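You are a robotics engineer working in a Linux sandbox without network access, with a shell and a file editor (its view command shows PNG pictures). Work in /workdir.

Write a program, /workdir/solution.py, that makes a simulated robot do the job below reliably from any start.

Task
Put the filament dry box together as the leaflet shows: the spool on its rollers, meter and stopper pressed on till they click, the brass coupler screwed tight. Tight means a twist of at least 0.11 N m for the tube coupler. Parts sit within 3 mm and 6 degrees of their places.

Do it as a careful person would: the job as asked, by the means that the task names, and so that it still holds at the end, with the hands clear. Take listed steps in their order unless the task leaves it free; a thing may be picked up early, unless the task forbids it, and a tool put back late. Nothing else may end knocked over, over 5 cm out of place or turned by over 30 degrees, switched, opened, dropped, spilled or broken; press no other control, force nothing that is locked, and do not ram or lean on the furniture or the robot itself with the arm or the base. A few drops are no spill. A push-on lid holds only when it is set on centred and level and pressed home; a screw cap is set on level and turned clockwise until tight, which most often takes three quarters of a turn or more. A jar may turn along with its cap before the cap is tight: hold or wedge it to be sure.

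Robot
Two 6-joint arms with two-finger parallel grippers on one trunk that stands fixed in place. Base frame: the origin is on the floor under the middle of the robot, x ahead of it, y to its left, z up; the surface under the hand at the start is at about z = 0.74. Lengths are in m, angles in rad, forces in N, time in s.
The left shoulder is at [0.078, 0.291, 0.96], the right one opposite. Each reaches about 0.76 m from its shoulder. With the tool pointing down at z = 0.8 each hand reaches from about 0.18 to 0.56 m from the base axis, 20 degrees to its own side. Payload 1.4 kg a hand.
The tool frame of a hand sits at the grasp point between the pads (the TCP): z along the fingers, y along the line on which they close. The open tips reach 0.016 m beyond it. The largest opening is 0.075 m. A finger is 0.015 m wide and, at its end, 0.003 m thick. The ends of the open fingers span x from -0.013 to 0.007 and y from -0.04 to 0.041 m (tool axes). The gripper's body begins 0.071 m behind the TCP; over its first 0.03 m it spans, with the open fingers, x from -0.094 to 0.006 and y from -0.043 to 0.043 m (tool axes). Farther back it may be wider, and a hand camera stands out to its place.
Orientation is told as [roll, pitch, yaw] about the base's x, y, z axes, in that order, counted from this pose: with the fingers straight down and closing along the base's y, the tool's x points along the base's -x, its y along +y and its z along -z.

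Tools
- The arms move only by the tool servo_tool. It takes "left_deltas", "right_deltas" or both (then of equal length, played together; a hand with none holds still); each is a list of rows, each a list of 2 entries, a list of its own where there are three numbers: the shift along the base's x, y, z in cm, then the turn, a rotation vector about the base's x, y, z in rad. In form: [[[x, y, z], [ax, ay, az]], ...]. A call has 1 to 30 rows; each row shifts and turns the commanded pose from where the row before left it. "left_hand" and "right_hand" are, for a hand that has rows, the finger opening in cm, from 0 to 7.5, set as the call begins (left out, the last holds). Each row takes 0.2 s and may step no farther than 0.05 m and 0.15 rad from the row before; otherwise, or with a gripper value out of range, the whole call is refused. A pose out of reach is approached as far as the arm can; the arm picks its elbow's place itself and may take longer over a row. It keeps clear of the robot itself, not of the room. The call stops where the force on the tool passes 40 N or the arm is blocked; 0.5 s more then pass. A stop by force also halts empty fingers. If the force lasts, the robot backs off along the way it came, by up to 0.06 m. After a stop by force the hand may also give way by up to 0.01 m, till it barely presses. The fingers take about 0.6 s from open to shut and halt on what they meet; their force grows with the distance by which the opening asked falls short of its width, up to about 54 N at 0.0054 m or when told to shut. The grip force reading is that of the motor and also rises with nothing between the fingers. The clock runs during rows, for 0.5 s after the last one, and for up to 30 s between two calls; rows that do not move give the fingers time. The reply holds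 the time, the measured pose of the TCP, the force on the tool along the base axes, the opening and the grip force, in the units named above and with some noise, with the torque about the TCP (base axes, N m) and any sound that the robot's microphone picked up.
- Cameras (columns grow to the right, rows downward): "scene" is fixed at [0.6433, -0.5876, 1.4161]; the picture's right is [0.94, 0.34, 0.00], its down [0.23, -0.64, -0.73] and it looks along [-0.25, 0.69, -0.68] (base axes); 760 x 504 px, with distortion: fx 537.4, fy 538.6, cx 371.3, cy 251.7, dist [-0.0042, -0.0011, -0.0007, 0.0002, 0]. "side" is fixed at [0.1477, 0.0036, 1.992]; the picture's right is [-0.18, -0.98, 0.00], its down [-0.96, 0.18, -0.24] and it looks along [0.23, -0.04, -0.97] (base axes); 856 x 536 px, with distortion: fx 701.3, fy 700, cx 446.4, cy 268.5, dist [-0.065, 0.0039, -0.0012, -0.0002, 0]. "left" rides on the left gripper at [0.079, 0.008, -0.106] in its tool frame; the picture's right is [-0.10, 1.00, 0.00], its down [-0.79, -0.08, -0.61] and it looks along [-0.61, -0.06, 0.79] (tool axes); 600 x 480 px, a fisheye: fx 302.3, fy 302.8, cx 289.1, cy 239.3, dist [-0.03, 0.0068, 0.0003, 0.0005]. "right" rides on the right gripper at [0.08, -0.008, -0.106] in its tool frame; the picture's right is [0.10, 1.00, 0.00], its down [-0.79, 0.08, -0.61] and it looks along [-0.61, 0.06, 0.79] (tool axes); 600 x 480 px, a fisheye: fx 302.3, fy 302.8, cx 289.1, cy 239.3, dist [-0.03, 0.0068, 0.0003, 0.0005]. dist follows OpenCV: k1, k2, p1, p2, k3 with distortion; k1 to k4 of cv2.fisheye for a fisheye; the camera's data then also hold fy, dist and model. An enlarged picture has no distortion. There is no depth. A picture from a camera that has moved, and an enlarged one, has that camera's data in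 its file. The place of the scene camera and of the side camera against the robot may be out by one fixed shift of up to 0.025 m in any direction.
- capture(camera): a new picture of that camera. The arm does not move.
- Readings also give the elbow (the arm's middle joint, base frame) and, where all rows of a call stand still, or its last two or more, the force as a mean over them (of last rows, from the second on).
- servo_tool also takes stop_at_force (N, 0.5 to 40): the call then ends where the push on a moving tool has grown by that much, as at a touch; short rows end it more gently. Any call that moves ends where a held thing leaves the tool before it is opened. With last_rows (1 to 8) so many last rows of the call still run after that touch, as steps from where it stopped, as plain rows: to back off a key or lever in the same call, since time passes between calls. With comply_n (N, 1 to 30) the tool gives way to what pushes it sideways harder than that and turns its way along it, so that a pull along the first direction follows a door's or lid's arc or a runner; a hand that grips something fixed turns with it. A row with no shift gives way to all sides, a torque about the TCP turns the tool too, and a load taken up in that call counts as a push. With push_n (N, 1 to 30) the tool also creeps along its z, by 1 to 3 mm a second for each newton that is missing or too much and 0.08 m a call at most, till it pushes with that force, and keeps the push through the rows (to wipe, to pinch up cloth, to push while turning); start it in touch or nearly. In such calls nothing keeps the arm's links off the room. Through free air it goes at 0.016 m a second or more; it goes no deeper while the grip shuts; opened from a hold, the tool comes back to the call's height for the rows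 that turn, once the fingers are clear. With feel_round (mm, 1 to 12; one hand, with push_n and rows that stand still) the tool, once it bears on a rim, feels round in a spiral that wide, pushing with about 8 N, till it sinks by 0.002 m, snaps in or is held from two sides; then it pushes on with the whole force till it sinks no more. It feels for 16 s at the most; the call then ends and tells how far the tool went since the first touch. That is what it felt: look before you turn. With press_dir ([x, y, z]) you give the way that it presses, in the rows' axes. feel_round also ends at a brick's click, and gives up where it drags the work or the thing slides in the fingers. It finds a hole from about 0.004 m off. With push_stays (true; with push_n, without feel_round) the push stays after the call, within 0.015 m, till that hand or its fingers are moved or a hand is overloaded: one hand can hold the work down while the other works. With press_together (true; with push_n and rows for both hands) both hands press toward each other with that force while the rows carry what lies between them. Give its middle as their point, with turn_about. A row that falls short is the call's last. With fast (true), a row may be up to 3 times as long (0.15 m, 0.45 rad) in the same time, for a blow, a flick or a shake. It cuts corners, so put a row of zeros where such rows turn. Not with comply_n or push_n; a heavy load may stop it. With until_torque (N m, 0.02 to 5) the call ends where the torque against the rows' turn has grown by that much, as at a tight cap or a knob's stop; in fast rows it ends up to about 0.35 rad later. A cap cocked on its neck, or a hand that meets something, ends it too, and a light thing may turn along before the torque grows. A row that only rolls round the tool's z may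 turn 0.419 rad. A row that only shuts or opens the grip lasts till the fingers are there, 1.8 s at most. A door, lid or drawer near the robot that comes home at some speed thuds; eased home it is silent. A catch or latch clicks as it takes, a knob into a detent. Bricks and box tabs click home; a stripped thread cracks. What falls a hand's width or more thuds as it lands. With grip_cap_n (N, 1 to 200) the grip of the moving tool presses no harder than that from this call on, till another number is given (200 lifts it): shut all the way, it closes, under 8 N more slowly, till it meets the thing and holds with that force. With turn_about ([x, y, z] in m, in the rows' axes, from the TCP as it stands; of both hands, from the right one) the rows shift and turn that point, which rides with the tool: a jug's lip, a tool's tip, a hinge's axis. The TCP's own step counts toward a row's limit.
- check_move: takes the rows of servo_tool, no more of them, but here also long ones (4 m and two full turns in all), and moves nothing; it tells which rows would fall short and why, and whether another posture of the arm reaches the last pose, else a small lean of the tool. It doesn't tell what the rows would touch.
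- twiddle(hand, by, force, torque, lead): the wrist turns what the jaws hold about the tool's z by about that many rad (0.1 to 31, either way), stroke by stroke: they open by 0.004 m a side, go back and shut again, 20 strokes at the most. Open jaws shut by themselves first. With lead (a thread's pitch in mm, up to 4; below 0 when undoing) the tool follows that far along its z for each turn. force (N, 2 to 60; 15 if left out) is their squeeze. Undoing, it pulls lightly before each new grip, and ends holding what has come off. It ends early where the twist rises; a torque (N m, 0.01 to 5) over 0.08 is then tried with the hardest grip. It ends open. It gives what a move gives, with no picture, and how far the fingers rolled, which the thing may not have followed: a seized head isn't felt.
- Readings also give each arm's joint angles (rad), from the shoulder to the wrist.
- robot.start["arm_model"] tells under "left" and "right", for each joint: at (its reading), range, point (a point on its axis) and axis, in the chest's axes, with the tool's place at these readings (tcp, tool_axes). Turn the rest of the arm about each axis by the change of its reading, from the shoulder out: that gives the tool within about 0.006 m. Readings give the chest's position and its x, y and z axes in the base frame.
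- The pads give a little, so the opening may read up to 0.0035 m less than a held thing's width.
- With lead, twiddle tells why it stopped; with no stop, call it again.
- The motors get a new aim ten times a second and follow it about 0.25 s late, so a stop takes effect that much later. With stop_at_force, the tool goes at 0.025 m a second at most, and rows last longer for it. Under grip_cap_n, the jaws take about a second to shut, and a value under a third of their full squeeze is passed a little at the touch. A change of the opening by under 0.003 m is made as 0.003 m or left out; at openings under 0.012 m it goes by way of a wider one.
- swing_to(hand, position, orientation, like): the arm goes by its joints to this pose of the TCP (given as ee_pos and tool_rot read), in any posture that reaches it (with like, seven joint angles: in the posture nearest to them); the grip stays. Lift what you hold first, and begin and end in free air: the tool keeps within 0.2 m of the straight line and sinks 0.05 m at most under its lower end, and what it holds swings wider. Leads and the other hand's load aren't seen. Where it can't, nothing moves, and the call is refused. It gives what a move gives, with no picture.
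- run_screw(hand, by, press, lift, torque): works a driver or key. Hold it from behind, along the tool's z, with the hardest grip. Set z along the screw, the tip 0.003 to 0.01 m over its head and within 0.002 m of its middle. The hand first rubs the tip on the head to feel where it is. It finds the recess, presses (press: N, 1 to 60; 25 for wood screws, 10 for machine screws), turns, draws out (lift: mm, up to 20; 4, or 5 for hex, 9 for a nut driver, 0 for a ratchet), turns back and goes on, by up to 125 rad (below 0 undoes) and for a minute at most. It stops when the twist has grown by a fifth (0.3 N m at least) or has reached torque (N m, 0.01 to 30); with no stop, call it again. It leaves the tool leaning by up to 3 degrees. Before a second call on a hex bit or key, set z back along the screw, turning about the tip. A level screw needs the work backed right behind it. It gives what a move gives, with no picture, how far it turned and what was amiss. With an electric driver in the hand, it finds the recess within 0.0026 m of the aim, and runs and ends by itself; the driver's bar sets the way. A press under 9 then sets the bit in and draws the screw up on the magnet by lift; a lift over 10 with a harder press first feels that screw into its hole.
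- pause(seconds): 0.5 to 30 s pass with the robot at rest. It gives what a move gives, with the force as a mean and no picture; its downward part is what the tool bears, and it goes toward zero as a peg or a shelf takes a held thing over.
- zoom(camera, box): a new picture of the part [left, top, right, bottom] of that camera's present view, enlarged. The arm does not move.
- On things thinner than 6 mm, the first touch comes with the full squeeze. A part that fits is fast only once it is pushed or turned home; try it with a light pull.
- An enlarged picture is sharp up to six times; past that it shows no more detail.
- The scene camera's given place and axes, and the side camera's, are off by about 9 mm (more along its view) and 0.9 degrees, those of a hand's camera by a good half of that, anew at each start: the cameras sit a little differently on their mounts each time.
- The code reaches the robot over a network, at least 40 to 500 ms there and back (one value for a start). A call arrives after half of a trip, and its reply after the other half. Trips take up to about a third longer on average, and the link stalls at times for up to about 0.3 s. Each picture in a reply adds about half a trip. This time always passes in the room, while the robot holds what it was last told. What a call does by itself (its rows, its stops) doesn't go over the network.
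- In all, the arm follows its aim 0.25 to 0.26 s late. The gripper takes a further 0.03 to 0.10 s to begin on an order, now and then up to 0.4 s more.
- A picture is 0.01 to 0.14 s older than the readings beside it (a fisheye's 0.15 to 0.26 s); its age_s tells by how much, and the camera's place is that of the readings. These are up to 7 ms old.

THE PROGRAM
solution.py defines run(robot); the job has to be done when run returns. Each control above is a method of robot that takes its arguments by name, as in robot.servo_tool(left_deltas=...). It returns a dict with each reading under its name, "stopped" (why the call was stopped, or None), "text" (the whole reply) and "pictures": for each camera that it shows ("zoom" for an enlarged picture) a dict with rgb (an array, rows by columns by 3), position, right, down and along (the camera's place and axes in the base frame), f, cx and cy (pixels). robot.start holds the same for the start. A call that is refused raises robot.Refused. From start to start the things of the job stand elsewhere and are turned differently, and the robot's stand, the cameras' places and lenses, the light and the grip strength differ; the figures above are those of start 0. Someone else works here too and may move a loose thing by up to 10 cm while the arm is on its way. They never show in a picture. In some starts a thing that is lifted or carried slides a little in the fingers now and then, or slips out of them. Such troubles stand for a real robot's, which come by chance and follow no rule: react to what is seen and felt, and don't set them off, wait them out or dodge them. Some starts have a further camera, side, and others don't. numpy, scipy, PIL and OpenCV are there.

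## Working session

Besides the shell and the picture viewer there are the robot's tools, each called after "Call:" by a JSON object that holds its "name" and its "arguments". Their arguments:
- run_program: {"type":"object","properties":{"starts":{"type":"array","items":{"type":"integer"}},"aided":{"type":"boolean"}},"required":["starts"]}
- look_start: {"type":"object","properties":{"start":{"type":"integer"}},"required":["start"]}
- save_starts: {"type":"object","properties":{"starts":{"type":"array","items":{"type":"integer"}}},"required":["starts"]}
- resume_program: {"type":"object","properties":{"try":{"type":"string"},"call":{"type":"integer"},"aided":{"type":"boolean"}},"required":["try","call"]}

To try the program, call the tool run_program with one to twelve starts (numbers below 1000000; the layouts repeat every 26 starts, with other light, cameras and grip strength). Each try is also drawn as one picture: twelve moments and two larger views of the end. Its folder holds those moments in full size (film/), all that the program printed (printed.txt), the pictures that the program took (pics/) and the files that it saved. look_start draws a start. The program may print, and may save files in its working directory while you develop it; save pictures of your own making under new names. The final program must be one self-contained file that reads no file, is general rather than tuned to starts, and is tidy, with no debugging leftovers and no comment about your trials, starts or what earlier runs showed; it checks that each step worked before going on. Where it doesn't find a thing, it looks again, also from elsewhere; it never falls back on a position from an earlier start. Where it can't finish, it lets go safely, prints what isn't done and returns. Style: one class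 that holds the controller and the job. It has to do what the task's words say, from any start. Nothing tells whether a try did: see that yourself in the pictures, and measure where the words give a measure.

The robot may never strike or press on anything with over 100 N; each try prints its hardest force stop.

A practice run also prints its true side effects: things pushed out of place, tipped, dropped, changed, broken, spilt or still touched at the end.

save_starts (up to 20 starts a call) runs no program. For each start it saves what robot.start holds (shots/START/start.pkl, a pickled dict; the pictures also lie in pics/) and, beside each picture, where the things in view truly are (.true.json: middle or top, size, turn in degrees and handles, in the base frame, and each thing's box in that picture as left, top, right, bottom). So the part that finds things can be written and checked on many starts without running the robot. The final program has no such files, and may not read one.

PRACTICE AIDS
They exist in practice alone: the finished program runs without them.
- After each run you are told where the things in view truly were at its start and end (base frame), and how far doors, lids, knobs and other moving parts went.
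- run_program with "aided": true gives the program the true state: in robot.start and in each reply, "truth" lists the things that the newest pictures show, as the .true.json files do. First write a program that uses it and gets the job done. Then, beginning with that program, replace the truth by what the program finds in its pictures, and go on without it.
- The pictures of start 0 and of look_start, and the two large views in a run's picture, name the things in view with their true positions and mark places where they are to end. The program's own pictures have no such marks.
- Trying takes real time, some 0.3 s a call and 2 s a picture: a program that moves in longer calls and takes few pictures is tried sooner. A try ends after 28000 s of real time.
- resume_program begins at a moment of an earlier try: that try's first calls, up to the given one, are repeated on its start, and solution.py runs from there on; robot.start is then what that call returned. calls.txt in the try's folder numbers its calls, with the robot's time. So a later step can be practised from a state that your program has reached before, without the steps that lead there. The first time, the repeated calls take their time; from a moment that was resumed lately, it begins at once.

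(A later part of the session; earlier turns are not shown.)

```bash
cd /workdir; cat src/c_models.py src/d_arms.py src/e_kinds.py
```

```text
# ---------------------------------------------------------------- the kit and the gripper (mm)

def base_shape():
    solids = [("teal", slab(102, 48, 6, (0, 7)))]
    for s in (-1, 1):
        for x0, x1, c0, c1 in ((-95, -39.4, 2, 1.5), (-32.6, 32.6, 1.5, 1.5), (39.4, 95, 1.5, 2)):
            solids.append(("teal", np.r_[block((x0, x1), (s * 31, s * 40), (1, 25)),
                                         block((x0 + c0, x1 - c1), (s * 31, s * 38), (28.8,))]))
        solids += [("teal", block((-95, 95), (s * 31, s * 40), (1, 19))),
                   ("teal", block((-95, 95), (s * 38, s * 40), (1, 24.9))),
                   ("teal", block((s * 62, s * 65.5), (-31, 31), (1, 23.7))),
                   ("teal", block((s * 90.5, s * 94), (-31, 31), (1, 23.7)))]
        solids += [("teal", block((e * 62, e * 94), (s * 26.5, s * 31), (1, 23.7))) for e in (-1, 1)]
    return shape(*solids)


def hood_shape():
    solids = [("teal", slab(99, 44, 4, (140.3, 143))),
              ("teal", np.r_[slab(21.8, 6.8, 2, (142, 165)), slab(20.3, 5.3, 1, (166.8,))]),
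              ("white", lathe([(4.9, 142), (4.9, 150.2), (3.9, 151.2)], (46, -22), 20)),
              ("brass", lathe([(5, 142), (5, 150), (4, 151)], (76, 16), 20))]
    ring = lathe([(20.8, 142), (20.8, 149.3), (24.3, 142), (24.3, 149.3)], (-62, 0), 24).reshape(4, 24, 3)
    solids += [("teal", np.r_[ring[:, k - 1], ring[:, k]]) for k in range(24)]
    for s in (-1, 1):
        solids += [("teal", block((-98.6, 98.6), (s * 41.2, s * 44), (0, 6))),
                   ("teal", block((s * 96.3, s * 98.7), (-43.9, 43.9), (0, 6)))]
    return shape(*solids)


def both_ends(*solids):
    return [(paint, points * [1, 1, s]) for paint, points in solids for s in (-1, 1)]


def basket_shape():
    rim = [slab(145 - inset, 115 - inset, 35 - inset, (0,)) for inset in (0, 8)]
    order = np.argsort(np.arctan2(rim[0][:, 1], rim[0][:, 0]))
    outer, inner = rim[0][order], rim[1][order]
    walls = [np.array([outer[k - 1], outer[k], inner[k - 1], inner[k]]) for k in range(len(order))]
    return shape(*[("paper", np.r_[wall * 0.92, wall + Z * 60]) for wall in walls])


LEAFLET_SLANT = 30 * DEG
SHAPES = {
    "leaflet": shape(("paper", carry(spin(Y * LEAFLET_SLANT), block((0, 3), (-210, 210), (1, 297))))),
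    "basket": basket_shape(),
    "base": base_shape(),
    "hood": hood_shape(),
    "roller": shape(("white", lathe([(8, -25), (8, 25)], sides=24)),
                    *both_ends(("white", lathe([(8, 24), (10.5, 26.5), (10.5, 29.6)], sides=24)),
                               ("any", lathe([(2.3, 27), (2.3, 36.5)], sides=16)))),
    "spool": shape(("purple", lathe([(53.7, -19.5), (53.7, 19.5)], sides=48)),
                   *both_ends(("card", lathe([(60, 19.5), (60, 22)], sides=48)),
                              ("black", lathe([(16, 0), (16, 22.05)], sides=24)))),
    "cartridge": shape(("grey", np.r_[slab(11, 25, 2, (-27.8, 27.8)), slab(9.8, 23.8, 1, (-29, 29))]),
                       ("granule", block((-11.05, 11.05), (-22.5, 22.5), (-23.5, 23.5))),
                       ("granule", block((-8.3, 8.3), (-25.05, 25.05), (-23.5, 23.5)))),
    "meter": shape(("black", lathe([(20.5, -8), (20.5, 7), (19.5, 8)])),
                   ("display", block((-15, 15), (-8.6, 8.6), (0, 8.05)))),
    "stopper": shape(("red", lathe([(8.5, -7.7), (8.5, 6.2), (7, 7.7)])),
                     ("black", lathe([(5, -7.75), (5, 0)], sides=24))),
    "coupler": shape(("brass", lathe([(10.8, -9), (10.8, 2.2)])), ("blue", lathe([(5.9, 0), (5.9, 7)], sides=24)),
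                     ("blue", lathe([(6.9, 6.8), (6.9, 9)], sides=24))),
}
FINGER_SECTIONS = ((16, -4.1, 5.3, -0.3, 2), (14.5, -5.5, 6.5, -0.35, 2.5), (-13, -30, 6.8, 0.66, 7.5),
                   (-53.7, -66.1, 6.6, 3.25, 24.8))      # z, back x, front x, inner y, outer y
PALM = shape(("finger", block((-96, 9), (-70, 70), (-85, -50))), ("finger", lathe([(30, -200), (30, -80)], (-44, 0), 12)))


@functools.lru_cache
def fingers_shape(opening):
    half = opening / 2 / MM
    solids = []
    for s in (-1, 1):
        cuts = [block((back, front), (s * (half + inner), s * (half + outer)), (z,))
                for z, back, front, inner, outer in FINGER_SECTIONS]
        solids += [("finger", np.concatenate(cuts[:3])), ("finger", np.concatenate(cuts[2:]))]
    return shape(*solids)



# ---------------------------------------------------------------- kinematics

# Joint axes and their offsets from the joint before: swivel, shoulder, elbow, wrist pitch, wrist side, roll.
LINKS = ((Z, (0, 0, 0)), (Y, (0.02, 0, 0)), (Y, (0, 0, 0.264)), (Y, (-0.06, 0, 0.245)), (-X, (0, 0, 0.074)), (Z, (0, 0, 0)))
TOOL_OFFSET = np.array([0.044, 0, 0.1663])
UPPER_ARM, FOREARM, ELBOW_CRANK = 0.264, np.hypot(0.245, 0.06), np.arctan2(0.06, 0.245)
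JOINT_LOW = np.array([-2.2, -1.0, ELBOW_CRANK + 0.25, -1.535, -1.535, -2.059])
JOINT_HIGH = np.array([2.2, 2.05, 2.9, 1.535, 1.535, 2.059])
FRICTION_LAG = np.array([10, 24, 15, 13, 16, 14]) * 1e-3      # how far a joint trails its command
STIFFNESS = np.array([80, 80, 80, 12, 10, 10])               # N m per rad
BACKLASH = np.array([3.3, 0, 0, 0, 2.1, 1.5]) * 1e-3
# Expected size of an arm's errors: joint zeros, sag, the foot's pose, the tool's pose.
ERROR_SPREAD = np.repeat([0.03, 0.04, 0.007, 0.012, 0.002, 0.005], [6, 4, 3, 3, 3, 3])


def link_frames(joints):
    """Frames of the six links and of the tool, relative to the arm's foot; joints may be a stack."""
    frames = [np.eye(4)]
    for k, (axis, offset) in enumerate(LINKS):
        frames.append(frames[-1] @ shift(offset) @ spins(axis, joints[..., k]))
    return frames[1:] + [frames[-1] @ shift(TOOL_OFFSET)]


def solve_joints(tool):
    """Joint angles for tool poses relative to the arm's foot (nan where out of reach)."""
    x, z = tool[..., :3, 0], tool[..., :3, 2]
    wrist = tool[..., :3, 3] - TOOL_OFFSET[0] * x - TOOL_OFFSET[2] * z
    swivel = np.arctan2(wrist[..., 1], wrist[..., 0])
    level = np.swapaxes(spins(Z, swivel)[..., :3, :3], -1, -2)
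    x, z, wrist = (np.moveaxis((level @ v[..., None])[..., 0], -1, 0) for v in (x, z, wrist))
    pitch, side = np.arctan2(z[0], z[2]) % (2 * np.pi), np.arcsin(np.clip(z[1], -1, 1))
    out = wrist[0] - LINKS[1][1][0] - LINKS[4][1][2] * np.sin(pitch)
    up = wrist[2] - LINKS[4][1][2] * np.cos(pitch)
    cosine = (out ** 2 + up ** 2 - UPPER_ARM ** 2 - FOREARM ** 2) / (2 * UPPER_ARM * FOREARM)
    bend = np.where(np.abs(cosine) < 1, np.arccos(np.clip(cosine, -1, 1)), np.nan)
    shoulder = np.arctan2(out, up) - np.arctan2(FOREARM * np.sin(bend), UPPER_ARM + FOREARM * np.cos(bend))
    roll = np.arctan2(x[1] * np.cos(side) - (x[0] * np.sin(pitch) + x[2] * np.cos(pitch)) * np.sin(side),
                      x[0] * np.cos(pitch) - x[2] * np.sin(pitch))
    elbow = bend + ELBOW_CRANK
    return np.stack([swivel, shoulder, elbow, pitch - shoulder - elbow, side, roll], -1)


def joint_errors(errors, joints):
    """How far the links stand from their readings: zero offsets, and sag in proportion to gravity's lever."""
    slopes = np.cumsum(joints[..., 1:4], -1) - [0, ELBOW_CRANK, 0]
    levers = np.cumsum((np.sin(slopes) * [UPPER_ARM, FOREARM, 0.14])[..., ::-1], -1)[..., ::-1]
    sideways = -0.07 * np.sin(joints[..., 4:5]) * np.cos(slopes[..., 2:])
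    still = np.zeros_like(sideways)
    return errors[:6] + np.concatenate([still, errors[6:9] * levers, -errors[9] * sideways, still], -1)


def true_frames(arm, joints, errors=None):
    """Where the links and the tool of an arm really are, by its calibration."""
    errors = arm.errors if errors is None else errors
    frames = [nudged(arm.foot, errors[10:16]) @ f for f in link_frames(joints + joint_errors(errors, joints))]
    return frames[:-1] + [frames[-1] @ nudged(np.eye(4), errors[16:])]


def true_tool(arm, joints=None):
    return true_frames(arm, arm.joints if joints is None else joints)[-1]


def joints_for(arm, tool):
    """The joint angles at which the tool really has the given poses."""
    ideal = solve_joints(inverse(nudged(arm.foot, arm.errors[10:16])) @ tool @ inverse(nudged(np.eye(4), arm.errors[16:])))
    return ideal - joint_errors(arm.errors, ideal - arm.errors[:6])


def joint_room(joints):
    """Distance from the nearest joint limit, negative where a pose is out of reach."""
    return np.nan_to_num(np.minimum(joints - JOINT_LOW, JOINT_HIGH - joints).min(-1), nan=-1)


def tool_slopes(arm, joints, point):
    """Motion of a point that rides with the tool, and the tool's turn, per joint angle."""
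    frames = true_frames(arm, joints)
    axes = [frame[:3, :3] @ axis for frame, (axis, _) in zip(frames, LINKS)]
    return np.array([np.r_[np.cross(axis, point - frame[:3, 3]), axis] for frame, axis in zip(frames, axes)]).T


def calibrate(arms, sightings, landmark):
    """Errors of the arms, and the pose of a landmark, that best explain how the hand cameras saw it."""
    size = len(ERROR_SPREAD)
    state = np.concatenate([arm.errors for arm in arms] + [np.zeros(6)])
    level = between(landmark, standing([*landmark[:2, 3], BOARD], heading(landmark)))
    expected = np.r_[np.zeros(size * len(arms)), level]
    spread = np.concatenate([ERROR_SPREAD] * len(arms) + [[1, 1, 0.003, 0.012, 0.012, 1]])

    def gaps(values):
        place, result = nudged(landmark, values[-6:]), np.zeros((len(sightings), 6))
        for k, arm in enumerate(arms):
            own = [i for i, s in enumerate(sightings) if s.arm is arm]
            if own:
                tools = true_frames(arm, np.array([sightings[i].joints for i in own]), values[k * size:(k + 1) * size])[-1]
                seen = tools @ np.array([sightings[i].from_tool for i in own])
                result[own] = np.c_[seen[:, :3, 3] - place[:3, 3], turn_of(seen @ inverse(place))]
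        return result / np.repeat([0.0009, 0.004], 3)

    for _ in range(4):
        now = gaps(state)
        weight = np.repeat(1 / (1 + (now ** 2).sum(1) / (4 * np.median((now ** 2).sum(1)) + 12)), 6)
        slopes = np.stack([(gaps(state + 1e-6 * e) - now).ravel() for e in np.eye(len(state))], 1) / 1e-6
        state = state - np.linalg.solve(slopes.T @ (slopes * weight[:, None]) + np.diag(spread ** -2),
                                        slopes.T @ (now.ravel() * weight) + (state - expected) / spread ** 2)
    return [state[k * size:(k + 1) * size] for k in range(len(arms))], nudged(landmark, state[-6:]), length(gaps(state))


# ---------------------------------------------------------------- clearance

FAR = 0.03      # clearances beyond this are not told apart


def box(frame, half_sizes):
    return Record(frame=frame, half=np.array(half_sizes, float), round=False)


def drum(frame, radius, half_height):
    return Record(frame=frame, half=np.array([radius, radius, half_height], float), round=True)


def placed(solids, frame):
    return [Record(frame=frame @ solid.frame, half=solid.half, round=solid.round) for solid in solids]


def distance_to(solid, points):
    """Signed distance from points to a box or drum."""
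    local = carry(inverse(solid.frame), points)
    if solid.round:
        beyond = np.stack([length(local[..., :2]), np.abs(local[..., 2])], -1) - solid.half[1:]
    else:
        beyond = np.abs(local) - solid.half
    return length(np.maximum(beyond, 0)) + np.minimum(beyond.max(-1), 0)


def clearance(balls, radii, solids):
    """For each set of balls (sets, balls, 3), the least gap to the solids."""
    gaps = np.full(balls.shape[:2], FAR)
    x, y, z = (np.ascontiguousarray(balls[..., k]) for k in range(3))
    for solid in solids:
        centre, extent = solid.frame[:3, 3], np.abs(solid.frame[:3, :3]) @ solid.half + FAR
        near = np.nonzero((np.abs(z - centre[2]) < extent[2] + radii) & (np.abs(x - centre[0]) < extent[0] + radii)
                          & (np.abs(y - centre[1]) < extent[1] + radii))
        gaps[near] = np.minimum(gaps[near], distance_to(solid, balls[near]) - radii[near[1]])
    return gaps.min(1)


def in_sight(eyes, points, solids):
    """For each eye and each point, whether the line between them passes the solids' bounding boxes."""
    free = np.ones((len(eyes), len(points)), bool)
    for solid in solids:
        start, end = carry(inverse(solid.frame), eyes)[:, None], carry(inverse(solid.frame), points)[None]
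        planes = (np.array([-1, 1])[:, None, None, None] * solid.half - start) / (end - start + 1e-9)
        free &= np.maximum(planes.min(0).max(-1), 0) > np.minimum(planes.max(0).min(-1), 1)
    return free


def hand_balls(opening):
    """Balls (x, y, z, radius) in the tool frame that fill the hand; the farther from the tips, the more padded."""
    balls = [(88, 0, -118, 32)] + [(x, 0, -122, 14) for x in (0, 20, 40, 60)] + [(-44, 0, z, 38) for z in (-105, -135, -165)]
    balls += [(x, y, -76, 18) for x in (-84, -57, -31, -4) for y in (-40, -13, 13, 40)]
    for z, back, thickness, count in ((14.5, -5.5, 3, 3), (9, -10, 4, 4), (2, -17, 5, 4), (-6, -24, 7, 4), (-16, -34, 10, 4),
                                      (-28, -53, 15, 4), (-40, -78, 21, 5), (-55, -97, 29, 5)):
        radius = thickness / 2
        balls += [(x, side * (opening / 2 / MM + radius), z, radius + max(0, -z) / 20)
                  for x in np.linspace(back + radius, 6.5 - radius, count) for side in (-1, 1)]
    return np.array(balls) * MM


def arm_clearance(arm, joints, balls, solids):
    """Least gap between the solids and an arm whose tool carries the given balls, for a stack of joint angles."""
    frames = true_frames(arm, joints)
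    forearm = np.array([(-0.06, 0, 0.1), (-0.06, 0, 0.17), (-0.06, 0, 0.245)])
    wrist = np.array([(0, 0, 0.04), (-0.06, 0, 0.074)])
    centres = np.concatenate([carry_each(frames[-1], balls[:, :3]), carry_each(frames[2], forearm),
                              carry_each(frames[3], wrist)], 1)
    return clearance(centres, np.r_[balls[:, 3], [0.05] * 5], solids)


def strides(start, end, size):
    """Evenly spaced joint angles from just after start to end, no joint moving by more than size at a time."""
    count = max(1, int(np.ceil(np.abs(end - start).max() / size)))
    return start + (end - start) * (np.arange(1, count + 1) / count)[:, None]


# ---------------------------------------------------------------- what is known of each kind of thing

def upright_box(x, y, z):
    """A box from three (low, high) pairs in mm."""
    limits = np.array([x, y, z]) * MM
    return box(shift(limits.mean(1)), np.diff(limits)[:, 0] / 2)


def upright_drum(radius, z, centre=(0, 0)):
    return drum(shift(np.array([*centre, np.mean(z)]) * MM), radius * MM, (z[1] - z[0]) / 2 * MM)


def attitudes(tilts, yaws, axis=Y):
    """Ways to lie: each a tilt with the yaws that it may have, all in degrees."""
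    return [(spin(axis * tilt * DEG), yaws) for tilt in tilts]


def filling(solid):
    """Balls (x, y, z, radius) that fill a box or drum."""
    radius = np.clip(solid.half.min() / 2, min(solid.half.min(), 5 * MM), 20 * MM)
    inner = solid.half - radius
    points = block(*(np.linspace(-half, half, int(np.ceil(half / radius / 0.9)) + 1) for half in inner))
    if solid.round:
        points[:, :2] *= np.minimum(1, inner[0] / np.maximum(length(points[:, :2]), 1e-9))[:, None]
    return np.c_[carry(solid.frame, points), np.full(len(points), radius)]


def kind(name, paints, voxel, rests, solids):
    """paints: the colours it is searched by; voxel: the search's grain in mm; rests: how it may lie;
    solids: the room it takes up."""
    return Record(name=name, shape=SHAPES[name], paints=paints, voxel=voxel * MM, rests=rests, solids=solids,
                  balls=np.concatenate([filling(solid) for solid in solids]))


HALF_TURN, FULL_TURN, FLAT = range(0, 180, 15), range(0, 360, 15), attitudes([0], [0])
KINDS = {k.name: k for k in (
    kind("base", ["teal"], 10, attitudes([0], range(0, 180, 9)),
         [upright_box((-102, 102), (-48, 48), (0, 7)), upright_box((-95, 95), (31, 40), (0, 29)),
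          upright_box((-95, 95), (-40, -31), (0, 29)), upright_box((62, 94), (-31, 31), (0, 24)),
          upright_box((-94, -62), (-31, 31), (0, 24))]),
    kind("hood", ["teal"], 10, attitudes([0], range(0, 360, 9)),
         [upright_box((-99, 99), (-44, 44), (0, 143)), upright_box((-22, 22), (-7, 7), (140, 167)),
          upright_drum(24.3, (140, 149.3), (-62, 0)), upright_drum(5, (140, 151), (46, -22)),
          upright_drum(5, (140, 151), (76, 16))]),
    kind("leaflet", ["paper"], 10, attitudes([0], range(-40, 41, 4)),
         [box(pose(turn(Y * LEAFLET_SLANT), (0.078, 0, 0.127)), (0.005, 0.21, 0.15)), upright_box((60, 230), (-210, 210), (0, 100))]),
    kind("basket", ["paper"], 10, attitudes([0], range(0, 180, 9)),
         [upright_box((-145, 145), (-115, 115), (0, 60)), upright_box((-115, 115), (-80, 80), (0, 100))]),
    kind("spool", ["purple", "card"], 7, attitudes([90], HALF_TURN) + attitudes([70, 52, 35], FULL_TURN) + FLAT,
         [upright_drum(60, (-22, 22))]),
    kind("cartridge", ["lit grey", "granule"], 4,
         attitudes([0, 90], HALF_TURN) + attitudes([30, 62], FULL_TURN) + attitudes([90], HALF_TURN, X),
         [upright_box((-11, 11), (-25, 25), (-29, 29))]),
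    kind("roller", ["lit white"], 4, attitudes([90], HALF_TURN) + FLAT,
         [upright_drum(8, (-36.5, 36.5)), upright_drum(10.5, (24, 29.6)), upright_drum(10.5, (-29.6, -24))]),
    kind("meter", ["black", "lit display"], 4, attitudes([0], range(0, 180, 20)), [upright_drum(20.5, (-8, 8))]),
    kind("stopper", ["red"], 4, FLAT + attitudes([90], range(0, 360, 30)), [upright_drum(8.5, (-7.7, 7.7))]),
    kind("coupler", ["brass", "blue"], 4, FLAT + attitudes([100], range(0, 360, 30)),
         [upright_drum(11, (-9, 2.3)), upright_drum(7, (0, 9))]),
)}

PAD = np.array([1, 0, 10.5]) * MM        # where the pads bear on a small thing, in the tool frame


def grips(*families):
    """Tool poses in a part's frame. Each family is (point between the pads in mm, closing axis, the fingers'
    direction, pitches about the closing axis in degrees, width in mm, cost)."""
    tools, widths, costs = [], [], []
    for point, closing, fingers, pitches, width, cost in families:
        upright = pose(np.c_[np.cross(closing, fingers), closing, fingers], np.array(point) * MM)
        tools += [upright @ spin(Y * pitch * DEG) @ shift(-PAD) for pitch in pitches]
        widths += [width * MM] * len(pitches)
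        costs += [cost] * len(pitches)
    return Record(tools=np.array(tools), widths=np.array(widths), costs=np.array(costs, float))


def handling(name, squeeze, weight, rise, turns, grips):
    """squeeze and weight in N; rise: how far over its seat the part is clear of it, in mm; turns: its symmetries."""
    vars(KINDS[name]).update(squeeze=squeeze, weight=weight, rise=rise * MM, turns=np.array(turns), grips=grips)


ROUND = list(spins(Z, np.arange(0, 360, 10) * DEG))
ROUND_BOTH_WAYS = ROUND + [each @ spin(X * np.pi) for each in ROUND]
SLIGHT, STEEP = range(-30, 31, 10), range(-70, 71, 10)
handling("roller", 15, 0.2, 12, ROUND_BOTH_WAYS, grips(*[((1, 0, z), Y, -X, STEEP, 16, abs(z) / 40) for z in (-10, 0, 10)]))
handling("cartridge", 15, 0.4, 20, [np.eye(4)] + [spin(axis * np.pi) for axis in (X, Y, Z)],
         grips(*[((0, 0, z), X, -Z, STEEP, 22, cost) for z, cost in ((12, 0), (19, 0.3))],
               *[((0, 0, z), Y, -Z, STEEP, 50, cost) for z, cost in ((12, 0.15), (19, 0.45))]))
handling("spool", 30, 3.0, 30, ROUND_BOTH_WAYS,
         grips(*[((r, 0, 0), Z, -X, range(-45, 46, 15), 44, cost) for r, cost in ((33, 0), (45, 0.5))]))
handling("hood", 30, 2.0, 140, [np.eye(4)],
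         grips(*[((0, 0, 153), axis * s, -Z, range(-50, 51, 10), width, 0) for axis, width in ((X, 44), (Y, 14)) for s in (-1, 1)]))
handling("meter", 20, 0.2, 8, [np.eye(4)], grips(*[((0, 0, 5), each[:3, 0], -Z, SLIGHT, 41, 0) for each in ROUND]))
handling("stopper", 20, 0.05, 10, ROUND, grips(((0, 0, 1.5), Y, -Z, STEEP, 17, 0)))
handling("coupler", 20, 0.2, 10, ROUND, grips(((0, 0, -0.5), Y, -Z, STEEP, 21.6, 0)))


def seats(*places, attitude=np.eye(4)):
    return [shift(np.array(place) * MM) @ attitude for place in places]


# Where each kind of part belongs: the thing that carries it, and its poses in that thing's frame.
SEATS = {
    "roller": ("base", seats((-36, 0, 21.3), (36, 0, 21.3), attitude=spin(X * np.pi / 2))),
    "cartridge": ("base", seats((-78, 0, 36), (78, 0, 36))),
    "spool": ("base", seats((0, 0, 79), attitude=spin(X * np.pi / 2))),
    "hood": ("base", seats((0, 0, 7)) + seats((0, 0, 7), attitude=spin(Z * np.pi))),
    "stopper": ("hood", seats((46, -22, 150.7))),
    "meter": ("hood", seats((-62, 0, 151))),
    "coupler": ("hood", seats((76, 16, 152))),
}

FURNITURE = [upright_box((-1000, 2000), (-2000, 2000), (0, 740)),       # the table
             upright_box((-100, 162), (-420, 420), (790, 860)),         # the robot's stand, its mast and the arms' feet
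             upright_drum(45, (850, 1600), (-30, 0)), upright_drum(65, (850, 1050), (60, 300)),
             upright_drum(65, (850, 1050), (60, -300))]
UNSEEN = [upright_box((150, 1000), (-1000, 1000), (700, 920)), upright_box((590, 1000), (-1000, 1000), (700, 1020))]
WORK_AREA = np.array([[0.16, -0.72], [0.76, 0.46]])
```

```bash
cd /workdir; cat src/f_search.py src/g_control.py
```

```text
# ---------------------------------------------------------------- searching by colour

WOOD_COLOURED = ("granule", "card")


def open_sight(view):
    """Which pixels of a view are covered neither by the hand nor by the rim of the lens."""
    if "open" not in view.cache:
        height, width = view.rgb.shape[:2]
        grid = np.stack(np.meshgrid(np.arange(3, width, 6), np.arange(3, height, 6)), -1)
        rays = sight_lines(view.lens, grid.reshape(-1, 2))
        free = (rays[:, 2] > np.cos(58 * DEG)) & ~hidden(view.pose[:3, 3], carry(view.pose, rays), view.blockers)
        free = cv2.erode(free.reshape(grid.shape[:2]).astype(np.uint8), np.ones((3, 3)))
        view.cache["open"] = cv2.resize(free, (width, height), interpolation=cv2.INTER_NEAREST).astype(np.float32)
    return view.cache["open"]


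def depth_map(view, others):
    """Distance from the camera to the (shape, pose) pairs, for each pixel of a view."""
    height, width = view.rgb.shape[:2]
    grid = np.stack(np.meshgrid(np.arange(2, width, 4), np.arange(2, height, 4)), -1)
    depths = first_hits(view.pose[:3, 3], sight_lines(view.lens, grid.reshape(-1, 2)) @ view.pose[:3, :3].T, others)
    depths = np.minimum(depths, 9).reshape(grid.shape[:2]).astype(np.float32)
    return cv2.resize(cv2.erode(depths, np.ones((2, 2))), (width, height), interpolation=cv2.INTER_NEAREST)


def colour_volumes(views, paints, axes):
    """For each paint and each voxel of a grid, the share of the views in which the voxel shows that paint."""
    points = np.stack(np.meshgrid(*axes, indexing="ij"), -1).reshape(len(axes[0]), -1, 3).astype(np.float32)
    votes = np.zeros((*points.shape[:2], len(paints)), np.float32)
    weights = np.full((*points.shape[:2], 1), 5, np.float32)
    for view in views:
        local = carry(inverse(view.pose).astype(np.float32), points)
        tones = np.log(blurred(view, 1.0) + 4) - view.tone
        layers = [likeness(tones, PAINT_NAMES.index(paint)) for paint in paints] + [open_sight(view) * view.cache.get("depth", 9)]
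        layers = cv2.remap(np.dstack(layers).astype(np.float32), project(view.lens, local).astype(np.float32), None, cv2.INTER_NEAREST)
        distances = length(local)[..., None]
        weight = (distances < layers[..., -1:]) * (local[..., 2:] > 0.02) / (0.04 + distances ** 2)
        votes += weight * layers[..., :-1]
        weights += weight
    return np.ascontiguousarray((votes / weights).reshape(*map(len, axes), -1).transpose(3, 2, 0, 1))


@functools.lru_cache
def templates(name, rest):
    """For each paint of a resting thing, points about it with the share of the views from above that show them so."""
    kind, tilt = KINDS[name], KINDS[name].rests[rest][0]
    corners = carry(tilt, kind.shape.corners)
    low, high = corners.min(0), corners.max(0)
    points = np.random.default_rng(0).uniform(low - kind.voxel * (X + Y) * 2.5, high + kind.voxel * (2.5 - Z), (6000, 3))
    seen = []
    for k in range(14):
        eye = (low + high) / 2 + turn(Z * k * 2.4) @ turn(Y * 0.23 * np.sqrt(k)) @ Z * 0.4
        local = carry(inverse(tilt), np.r_[[eye], points])
        seen.append(cast(kind.shape, local[0], unit(local[1:] - local[0]))[1])
    seen, result = np.array(seen), []
    for paint in kind.paints:
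        shares = np.mean(seen == PAINT_NAMES.index(paint.split()[-1]), 0, np.float32)
        unlike = (shares < 0.3 * shares.max()) & (np.mean(seen < 0, 0) < (0.35 if paint in WOOD_COLOURED else 2))
        chosen = np.r_[np.flatnonzero(shares >= 0.65 * shares.max())[:50], np.flatnonzero(unlike)[:80]]
        result.append((points[chosen] - Z * low[2], shares[chosen]))
    return shift(-Z * low[2]) @ tilt, result


def concordance(volume, cells, shares, size):
    """For each place of a template in a volume, how well the two agree: 1 if fully, 0 if not at all."""
    total, squares, products = np.zeros((3, *size), np.float32)
    for (i, j, k), share in zip(cells, shares - shares.mean()):
        window = volume[k, i:i + size[0], j:j + size[1]]
        total += window
        squares += window * window
        products += share * window
    return 2 * products / (squares - 2 * shares.mean() * total + shares @ shares + 1e-3)


def search(kind, views, area, levels):
    """Likely poses of a kind of thing that rests at one of the levels, the best first."""
    rests = [templates(kind.name, rest) for rest in range(len(kind.rests))]
    every = np.concatenate([points for _, paints in rests for points, _ in paints])
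    pad = int(length(every[:, :2]).max() / kind.voxel) + 1
    axes = [np.arange(low - pad * kind.voxel, high + pad * kind.voxel, kind.voxel) for low, high in area.T]
    axes.append(np.arange(min(levels), max(levels) + every[:, 2].max() + kind.voxel, kind.voxel))
    volumes = colour_volumes(views, kind.paints, axes)
    size, found = np.array(volumes.shape[2:]) - 2 * pad, []
    for number, ((_, yaws), (rest, paints)) in enumerate(zip(kind.rests, rests)):
        for yaw, level in itertools.product(yaws, levels):
            frame, scores = standing(Z * level, yaw * DEG), -0.12 * (number > 0)
            for volume, (points, shares) in zip(volumes, paints):
                cells = np.round((carry(frame, points) - Z * axes[2][0]) / kind.voxel).astype(int) + [pad, pad, 0]
                scores = scores + concordance(volume, cells, shares, size) / len(paints)
            peaks = np.argwhere((scores == cv2.dilate(scores, np.ones((7, 7)))) & (scores > 0.15))
            found += [Record(score=scores[i, j], pose=shift([axes[0][i + pad], axes[1][j + pad], 0]) @ frame @ rest)
                      for i, j in peaks]
    return sorted(found, key=lambda guess: -guess.score)


def distinct(guesses, apart, turned=np.pi):
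    """The guesses without those that lie as near to a better one as the given distance and angle."""
    kept = []
    for guess in guesses[:1500]:
        if not any(length(guess.pose[:3, 3] - other.pose[:3, 3]) < apart
                   and np.trace(guess.pose[:3, :3].T @ other.pose[:3, :3]) >= 1 + 2 * np.cos(turned) - 1e-6 for other in kept):
            kept.append(guess)
            if len(kept) == 30:
                break
    return kept


def best_views(views, point, others, count):
    """The views that show a point from nearby and from different sides."""
    usable = []
    for view in views:
        eye = view.pose[:3, 3]
        if in_picture(view, point[None], 12)[0] and not hidden(eye, point[None], [*view.blockers, *others])[0]:
            usable.append(Record(view=view, direction=unit(eye - point), merit=1 / length(eye - point)))
    chosen = []
    while usable and len(chosen) < count:
        best = usable.pop(int(np.argmax([each.merit for each in usable])))
        chosen.append(best.view)
        for each in usable:
            each.merit *= min(1, 0.5 + length(each.direction - best.direction))
    return chosen


def candidates(kind, views, area, levels, things, tries=16):
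    """Poses of a kind of thing whose colours and edges the views show where no known thing is, the best first."""
    others = [(thing.kind.shape, thing.pose) for thing in things]
    solids = [solid for thing in things for solid in placed(thing.kind.solids, thing.pose)]
    for view in views:
        view.cache["depth"] = depth_map(view, others)
    guesses = search(kind, views, area, levels)[:1500]
    if guesses:
        cores = carry_each(np.array([guess.pose for guess in guesses]), kind.balls[::len(kind.balls) // 30 + 1, :3])
        guesses = list(itertools.compress(guesses, clearance(cores, np.zeros(cores.shape[1]), solids) > -0.008))
    grain, found = kind.voxel / MM, []
    for guess in distinct(guesses, 4 * kind.voxel, 28 * DEG)[:tries]:
        if guess.score > 0.55 * guesses[0].score:
            chosen = best_views(views, carry(guess.pose, kind.shape.centre), others, 4)
            result = fit(kind.shape, guess.pose, chosen, [2 * kind.voxel] * 3 + [0.12] * 3,
                         (2.5 * grain, 1.6 * grain, grain, 3, 2.5), 160, others=others)
            result.score = result.support + 0.5 * guess.score
            found.append(result)
    return sorted(found, key=lambda result: -result.score)


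# ---------------------------------------------------------------- the robot and its job

OPEN = 0.075
STRIDE = np.array([0.07, 0.07, 0.08, 0.1, 0.1, 0.13])      # joint travel in one row
PADDING = 0.015                                            # clearance kept on the way
STANDOFF = 0.045                                           # from here the fingers come straight in on a part
SPARE = 0.02                                               # the fingers open this much wider than a part
SURE = 0.25                                                # least share of edges found on a thing that is seen


class Trouble(Exception):
    """A step that can't be done as things stand."""


class DryBoxJob:
    def __init__(self, robot):
        self.robot = robot
        self.random = np.random.default_rng(0)
        self.heard = ""
        self.arms = [self.new_arm(name, side) for name, side in (("left", 1), ("right", -1))]
        self.things = {}
        self.sightings, self.views = [], []
        self.surveyed = False
        self.read(robot.start)

    # ------------------------------------------------------------ moving

    def new_arm(self, name, side):
        start = self.robot.start
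        points, picture = start["arm_model"][name]["point"], start["pictures"][name]
        foot = shift(np.add(start["chest position"], [*points[0][:2], points[1][2]]))
        tool = self.reported_tool(start, name)
        mount = inverse(tool) @ lens_pose(picture)
        return Record(name=name, side=side, foot=foot, errors=np.zeros(len(ERROR_SPREAD)), held=None,
                      command=solve_joints(inverse(foot) @ tool), play=FRICTION_LAG.copy(), droop=np.zeros(6),
                      sense=np.zeros(6), load=0.0,
                      lens={key: picture[key] for key in ("f", "fy", "cx", "cy", "dist", "model")},
                      size=np.array(picture["rgb"].shape[1::-1]), reported_mount=mount, mount=mount, tones=[])

    @staticmethod
    def reported_tool(reply, name):
        rotation = Rotation.from_euler("xyz", reply[name + "_tool_rot"]).as_matrix() @ np.diag([-1, 1, -1])
        return pose(rotation, reply[name + "_ee_pos"])

    @staticmethod
    def note_tool(arm, tool):
        arm.reading = solve_joints(inverse(arm.foot) @ tool)
        arm.joints = arm.reading - BACKLASH * np.tanh((arm.command - arm.reading) / 0.003)
        if arm.held is not None:
            arm.held.pose = true_tool(arm) @ arm.grasp

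    def read(self, reply):
        self.reply = reply
        self.heard += reply.get("text", "")
        for arm in self.arms:
            self.note_tool(arm, self.reported_tool(reply, arm.name))
            arm.opening = reply[arm.name + "_opening"]
            arm.force = np.array(reply.get(arm.name + "_mean force", reply[arm.name + "_ft_force"]))
            arm.torque = np.array(reply[arm.name + "_wrist_torque"])

    def send(self, arm, commands, **options):
        """Play joint commands as rows of the servo."""
        rows, last = [], link_frames(arm.command)[-1]
        for command, tool in zip(commands, link_frames(np.array(commands))[-1]):
            step, last = between(last, tool), tool
            parts = int(max(length(step[:3]) / 0.048, length(step[3:]) / 0.145)) + 1
            rows += [(command, [list(step[:3] * 100 / parts), list(step[3:] / parts)])] * parts
        for k in range(0, len(rows), 30):
            reply = self.robot.servo_tool(**{arm.name + "_deltas": [row for _, row in rows[k:k + 30]]}, **options)
            arm.command = rows[k:k + 30][-1][0]
            self.read(reply)
            if reply["stopped"] or "out of reach" in reply["text"]:
                self.regain(arm)
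                raise Trouble(f"the {arm.name} arm was stopped ({reply['stopped'] or 'out of reach'})")

    def regain(self, arm):
        """After a stop the servo's aim is unknown: set it anew to where the arm stands."""
        arm.command = arm.reading
        try:
            self.read(self.robot.swing_to(hand=arm.name, position=self.reply[arm.name + "_ee_pos"],
                                          orientation=self.reply[arm.name + "_tool_rot"],
                                          like=self.reply[arm.name + "_joint angles"]))
        except self.robot.Refused:
            pass

    @staticmethod
    def give(arm, joints, point, force):
        """How far the joints' aim has to lead them for the tool to exert a force at a point of its frame."""
        return tool_slopes(arm, joints, carry(true_tool(arm, joints), point))[:3].T @ force / STIFFNESS

    def slack(self, arm, joints):
        """The lead of the joints' aim at which they bear the load and their friction is idle."""
        if arm.held is None:
            return arm.droop
        return arm.droop + self.give(arm, joints, carry(arm.grasp, arm.held.kind.shape.centre), Z * arm.load)

    def drive(self, arm, path, fine=False, free=True, **options):
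        """Take the links along a path of joint angles, leading each joint by its friction lag.

        On a fine move a joint that keeps its direction keeps its lag. In free air the lag that is left at the end
        refines what is known of the friction and the load.
        """
        path = np.array(path)
        moving = np.abs(path - arm.joints).max(0) > (1e-4 if fine else 0.002)
        commands, before, lag, earlier = [arm.command], arm.joints, arm.command - arm.joints, arm.sense
        for joints in path:
            arm.sense = np.where(moving & (np.abs(joints - before) > 1e-5), np.sign(joints - before), arm.sense)
            lead = np.where(fine & (arm.sense == earlier), lag, self.slack(arm, joints) + arm.sense * arm.play)
            commands.append(np.where(moving, joints + lead, commands[-1]))
            before = joints
        self.send(arm, commands[1:] + commands[-1:] * 2, **options)
        if free and not fine:
            short = np.clip(before - arm.joints, -0.02, 0.02) * moving
            arm.droop = arm.droop + 0.5 * short
            arm.play = arm.play + 0.1 * short * arm.sense

    def glide(self, arm, goal, pace=0.012, **options):
        """Take the tool to a pose along a straight line, by so many metres a row."""
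        start = true_tool(arm)
        step = between(start, goal)
        count = int(max(length(step[:3]), length(step[3:]) * 0.2) / pace) + 1
        path = joints_for(arm, np.array([nudged(start, step * k / count) for k in range(count + 1)]))
        if joint_room(path[1:]).min() < 0.005:
            raise Trouble(f"the {arm.name} arm doesn't reach there")
        self.drive(arm, path[1:] - path[0] + arm.joints, **options)

    def settle(self, arm, goal, point=PAD, within=(0.6 * MM, 1.5 * MM, 0.02), tries=6):
        """Bring a point of the tool to its place at a goal, within a level, a vertical and an angular tolerance.

        Every joint that moves adds scatter, the more if it turns back, so only those move that are worth it.
        """
        scale = np.repeat(within, [2, 1, 3])
        for _ in range(tries):
            tool = true_tool(arm)
            error = np.r_[carry(goal, point) - carry(tool, point), between(tool, goal)[3:]] / scale
            slopes = tool_slopes(arm, arm.joints, carry(tool, point)) / scale[:, None]
            options = []
            for chosen in itertools.product((0, 1), repeat=6):
                used = slopes * chosen
                step = np.linalg.solve(used.T @ used + np.eye(6) * 400, used.T @ error)
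                scatter = np.where(step * arm.sense > 0, 0.0012, 0.0028) * length(used.T)
                options.append((length(np.r_[error - used @ step, scatter]), step))
            step = min(options, key=lambda option: option[0])[1]
            if length(error) < 1 or not step.any():
                break
            self.drive(arm, [arm.joints + step], fine=True)

    def relax(self, arm):
        """Take the strain out of an arm that touches something."""
        arm.sense = np.zeros(6)
        self.send(arm, [arm.joints + self.slack(arm, arm.joints)] * 2)

    def grip(self, arm, opening, **options):
        self.send(arm, [arm.command], **{arm.name + "_hand": min(opening, OPEN) * 100}, **options)

    def obstacles(self, *excepted):
        solids = FURNITURE + ([] if self.surveyed else UNSEEN)
        for thing in self.things.values():
            if all(thing is not other for other in [*excepted, *(arm.held for arm in self.arms)]):
                solids = solids + placed(thing.kind.solids, thing.pose)
        return solids

    def balls_of(self, arm, opening=None):
        """The hand and what it holds, as balls in the tool frame."""
        balls = hand_balls(arm.opening if opening is None else opening)
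        if arm.held is None:
            return balls
        load = arm.held.kind.balls
        return np.r_[balls, np.c_[carry(arm.grasp, load[:, :3]), load[:, 3]]]

    def route(self, arm, goal, balls):
        """Joint waypoints of a short clear way to a goal."""
        solids, start = self.obstacles(), arm.joints
        ends = arm_clearance(arm, np.array([start, goal]), balls, solids)

        def clear(origins, targets):
            path = origins[:, None] + (targets - origins)[:, None] * np.linspace(0, 1, 15)[1:, None]
            gone = [np.abs(path - end).max(-1) for end in (start, goal)]
            needed = np.minimum(PADDING, np.minimum(ends[0] + 0.06 * gone[0], ends[1] + 0.06 * gone[1]) - MM)
            return (arm_clearance(arm, path.reshape(-1, 6), balls, solids).reshape(needed.shape) >= needed).all(1)

        def passable(way):
            marks = np.concatenate([way[:1]] + [strides(a, b, 0.5) for a, b in zip(way, way[1:])])
            return clear(marks[:-1], marks[1:]).all()

        if passable([start, goal]):
            return [goal]
        raised = [self.raised_from(arm, end, balls, solids, clear) for end in (start, goal)]
        ways = [[start, a, goal] for a in np.concatenate(raised)] + [[start, a, b, goal] for a in raised[0] for b in raised[1]]
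        ways.sort(key=lambda way: (np.abs(np.diff(way, axis=0)) / STRIDE).max(1).sum() + len(way))
        for way in ways[:40] + ways[40::len(ways) // 120 + 1]:
            if passable(way):
                return way[1:]
        raise Trouble(f"no clear way for the {arm.name} arm")

    def raised_from(self, arm, end, balls, solids, clear):
        """Postures above a posture that can be reached from it in one clear move."""
        tool = true_tool(arm, end)
        heights = self.random.uniform(0.01, max(0.05, 1.12 - tool[2, 3]), 300)
        steps = self.random.normal(size=(300, 6)) * heights[:, None] * [0.35, 0.35, 0, 1, 1, 1] + heights[:, None] * np.r_[Z, 0, 0, 0]
        joints = joints_for(arm, np.array([nudged(tool, step) for step in steps]))
        joints = joints[joint_room(joints) > 0.06][:80]
        joints = joints[arm_clearance(arm, joints, balls, solids) > PADDING][:30]
        return joints[clear(np.tile(end, (len(joints), 1)), joints)] if len(joints) else joints

    def travel(self, arm, goal, opening=None):
        """Go to a posture by a clear way, easing in and out of each leg."""
        way = [arm.joints] + self.route(arm, goal, self.balls_of(arm, max(arm.opening, opening or 0)))
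        path = []
        for start, end in zip(way, way[1:]):
            count = int(1.3 * (np.abs(end - start) / STRIDE).max()) + 2
            shares = np.arange(1, count + 1) / count
            path += list(start + (end - start) * (shares - 0.6 * np.sin(2 * np.pi * shares) / (2 * np.pi))[:, None])
        self.drive(arm, path, **({} if opening is None else {arm.name + "_hand": opening * 100}))

    def park(self, arm):
        tool = standing([0.25, 0.5 * arm.side, 0.985], arm.side * 45 * DEG) @ spin(Y * np.pi)
        goal = joints_for(arm, tool)
        if np.abs(goal - arm.joints).max() > 0.15:
            self.travel(arm, goal)

    # ------------------------------------------------------------ looking

    def picture(self, arm, box=None):
        """A view from a hand's camera, whole or enlarged."""
        reply = self.robot.capture(camera=arm.name) if box is None else self.robot.zoom(camera=arm.name, box=box)
        picture = reply["pictures"][arm.name if box is None else "zoom"]
        self.note_tool(arm, lens_pose(picture) @ inverse(arm.reported_mount))
        tone = wood_tone(picture["rgb"]) if box is None or not arm.tones else None
        if tone is not None and not self.surveyed:
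            arm.tones.append(tone)
        lens = arm.lens if box is None else {key: picture[key] for key in ("f", "cx", "cy")}
        return self.posed(Record(rgb=picture["rgb"], lens=lens, arm=arm, joints=arm.joints, opening=arm.opening))

    @staticmethod
    def posed(view):
        """The view with its camera's pose and colour balance as they are known by now."""
        tool = true_tool(view.arm, view.joints)
        view.pose, view.cache = tool @ view.arm.mount, {}
        view.blockers = [(fingers_shape(round(view.opening, 3)), tool), (PALM, tool)]
        view.tone = np.median(view.arm.tones or [np.full(3, 5.1)], 0).astype(np.float32)
        return view

    def look_at(self, arm, point, radius):
        """An enlarged view of the ball around a point."""
        local = carry(inverse(true_tool(arm) @ arm.mount), point)
        half = np.clip(arm.lens["f"] * np.arcsin(min(1, radius / length(local))), 50, 200)
        middle = np.clip(project(arm.lens, local), half, arm.size - half)
        return self.picture(arm, [int(value) for value in np.r_[middle - half, middle + half]])

    def sight_fingers(self, arm, views):
        """Find how the camera really sits on the hand from pictures of the open fingers."""
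        for view in views:
            view.pose, view.blockers = arm.reported_mount, [(PALM, np.eye(4))]
        found = fit(fingers_shape(OPEN), np.eye(4), views, [0.006] * 6, (14, 10, 6, 4, 2, 1, 0.7))
        arm.mount = inverse(found.pose) @ arm.reported_mount
        return found.support
```

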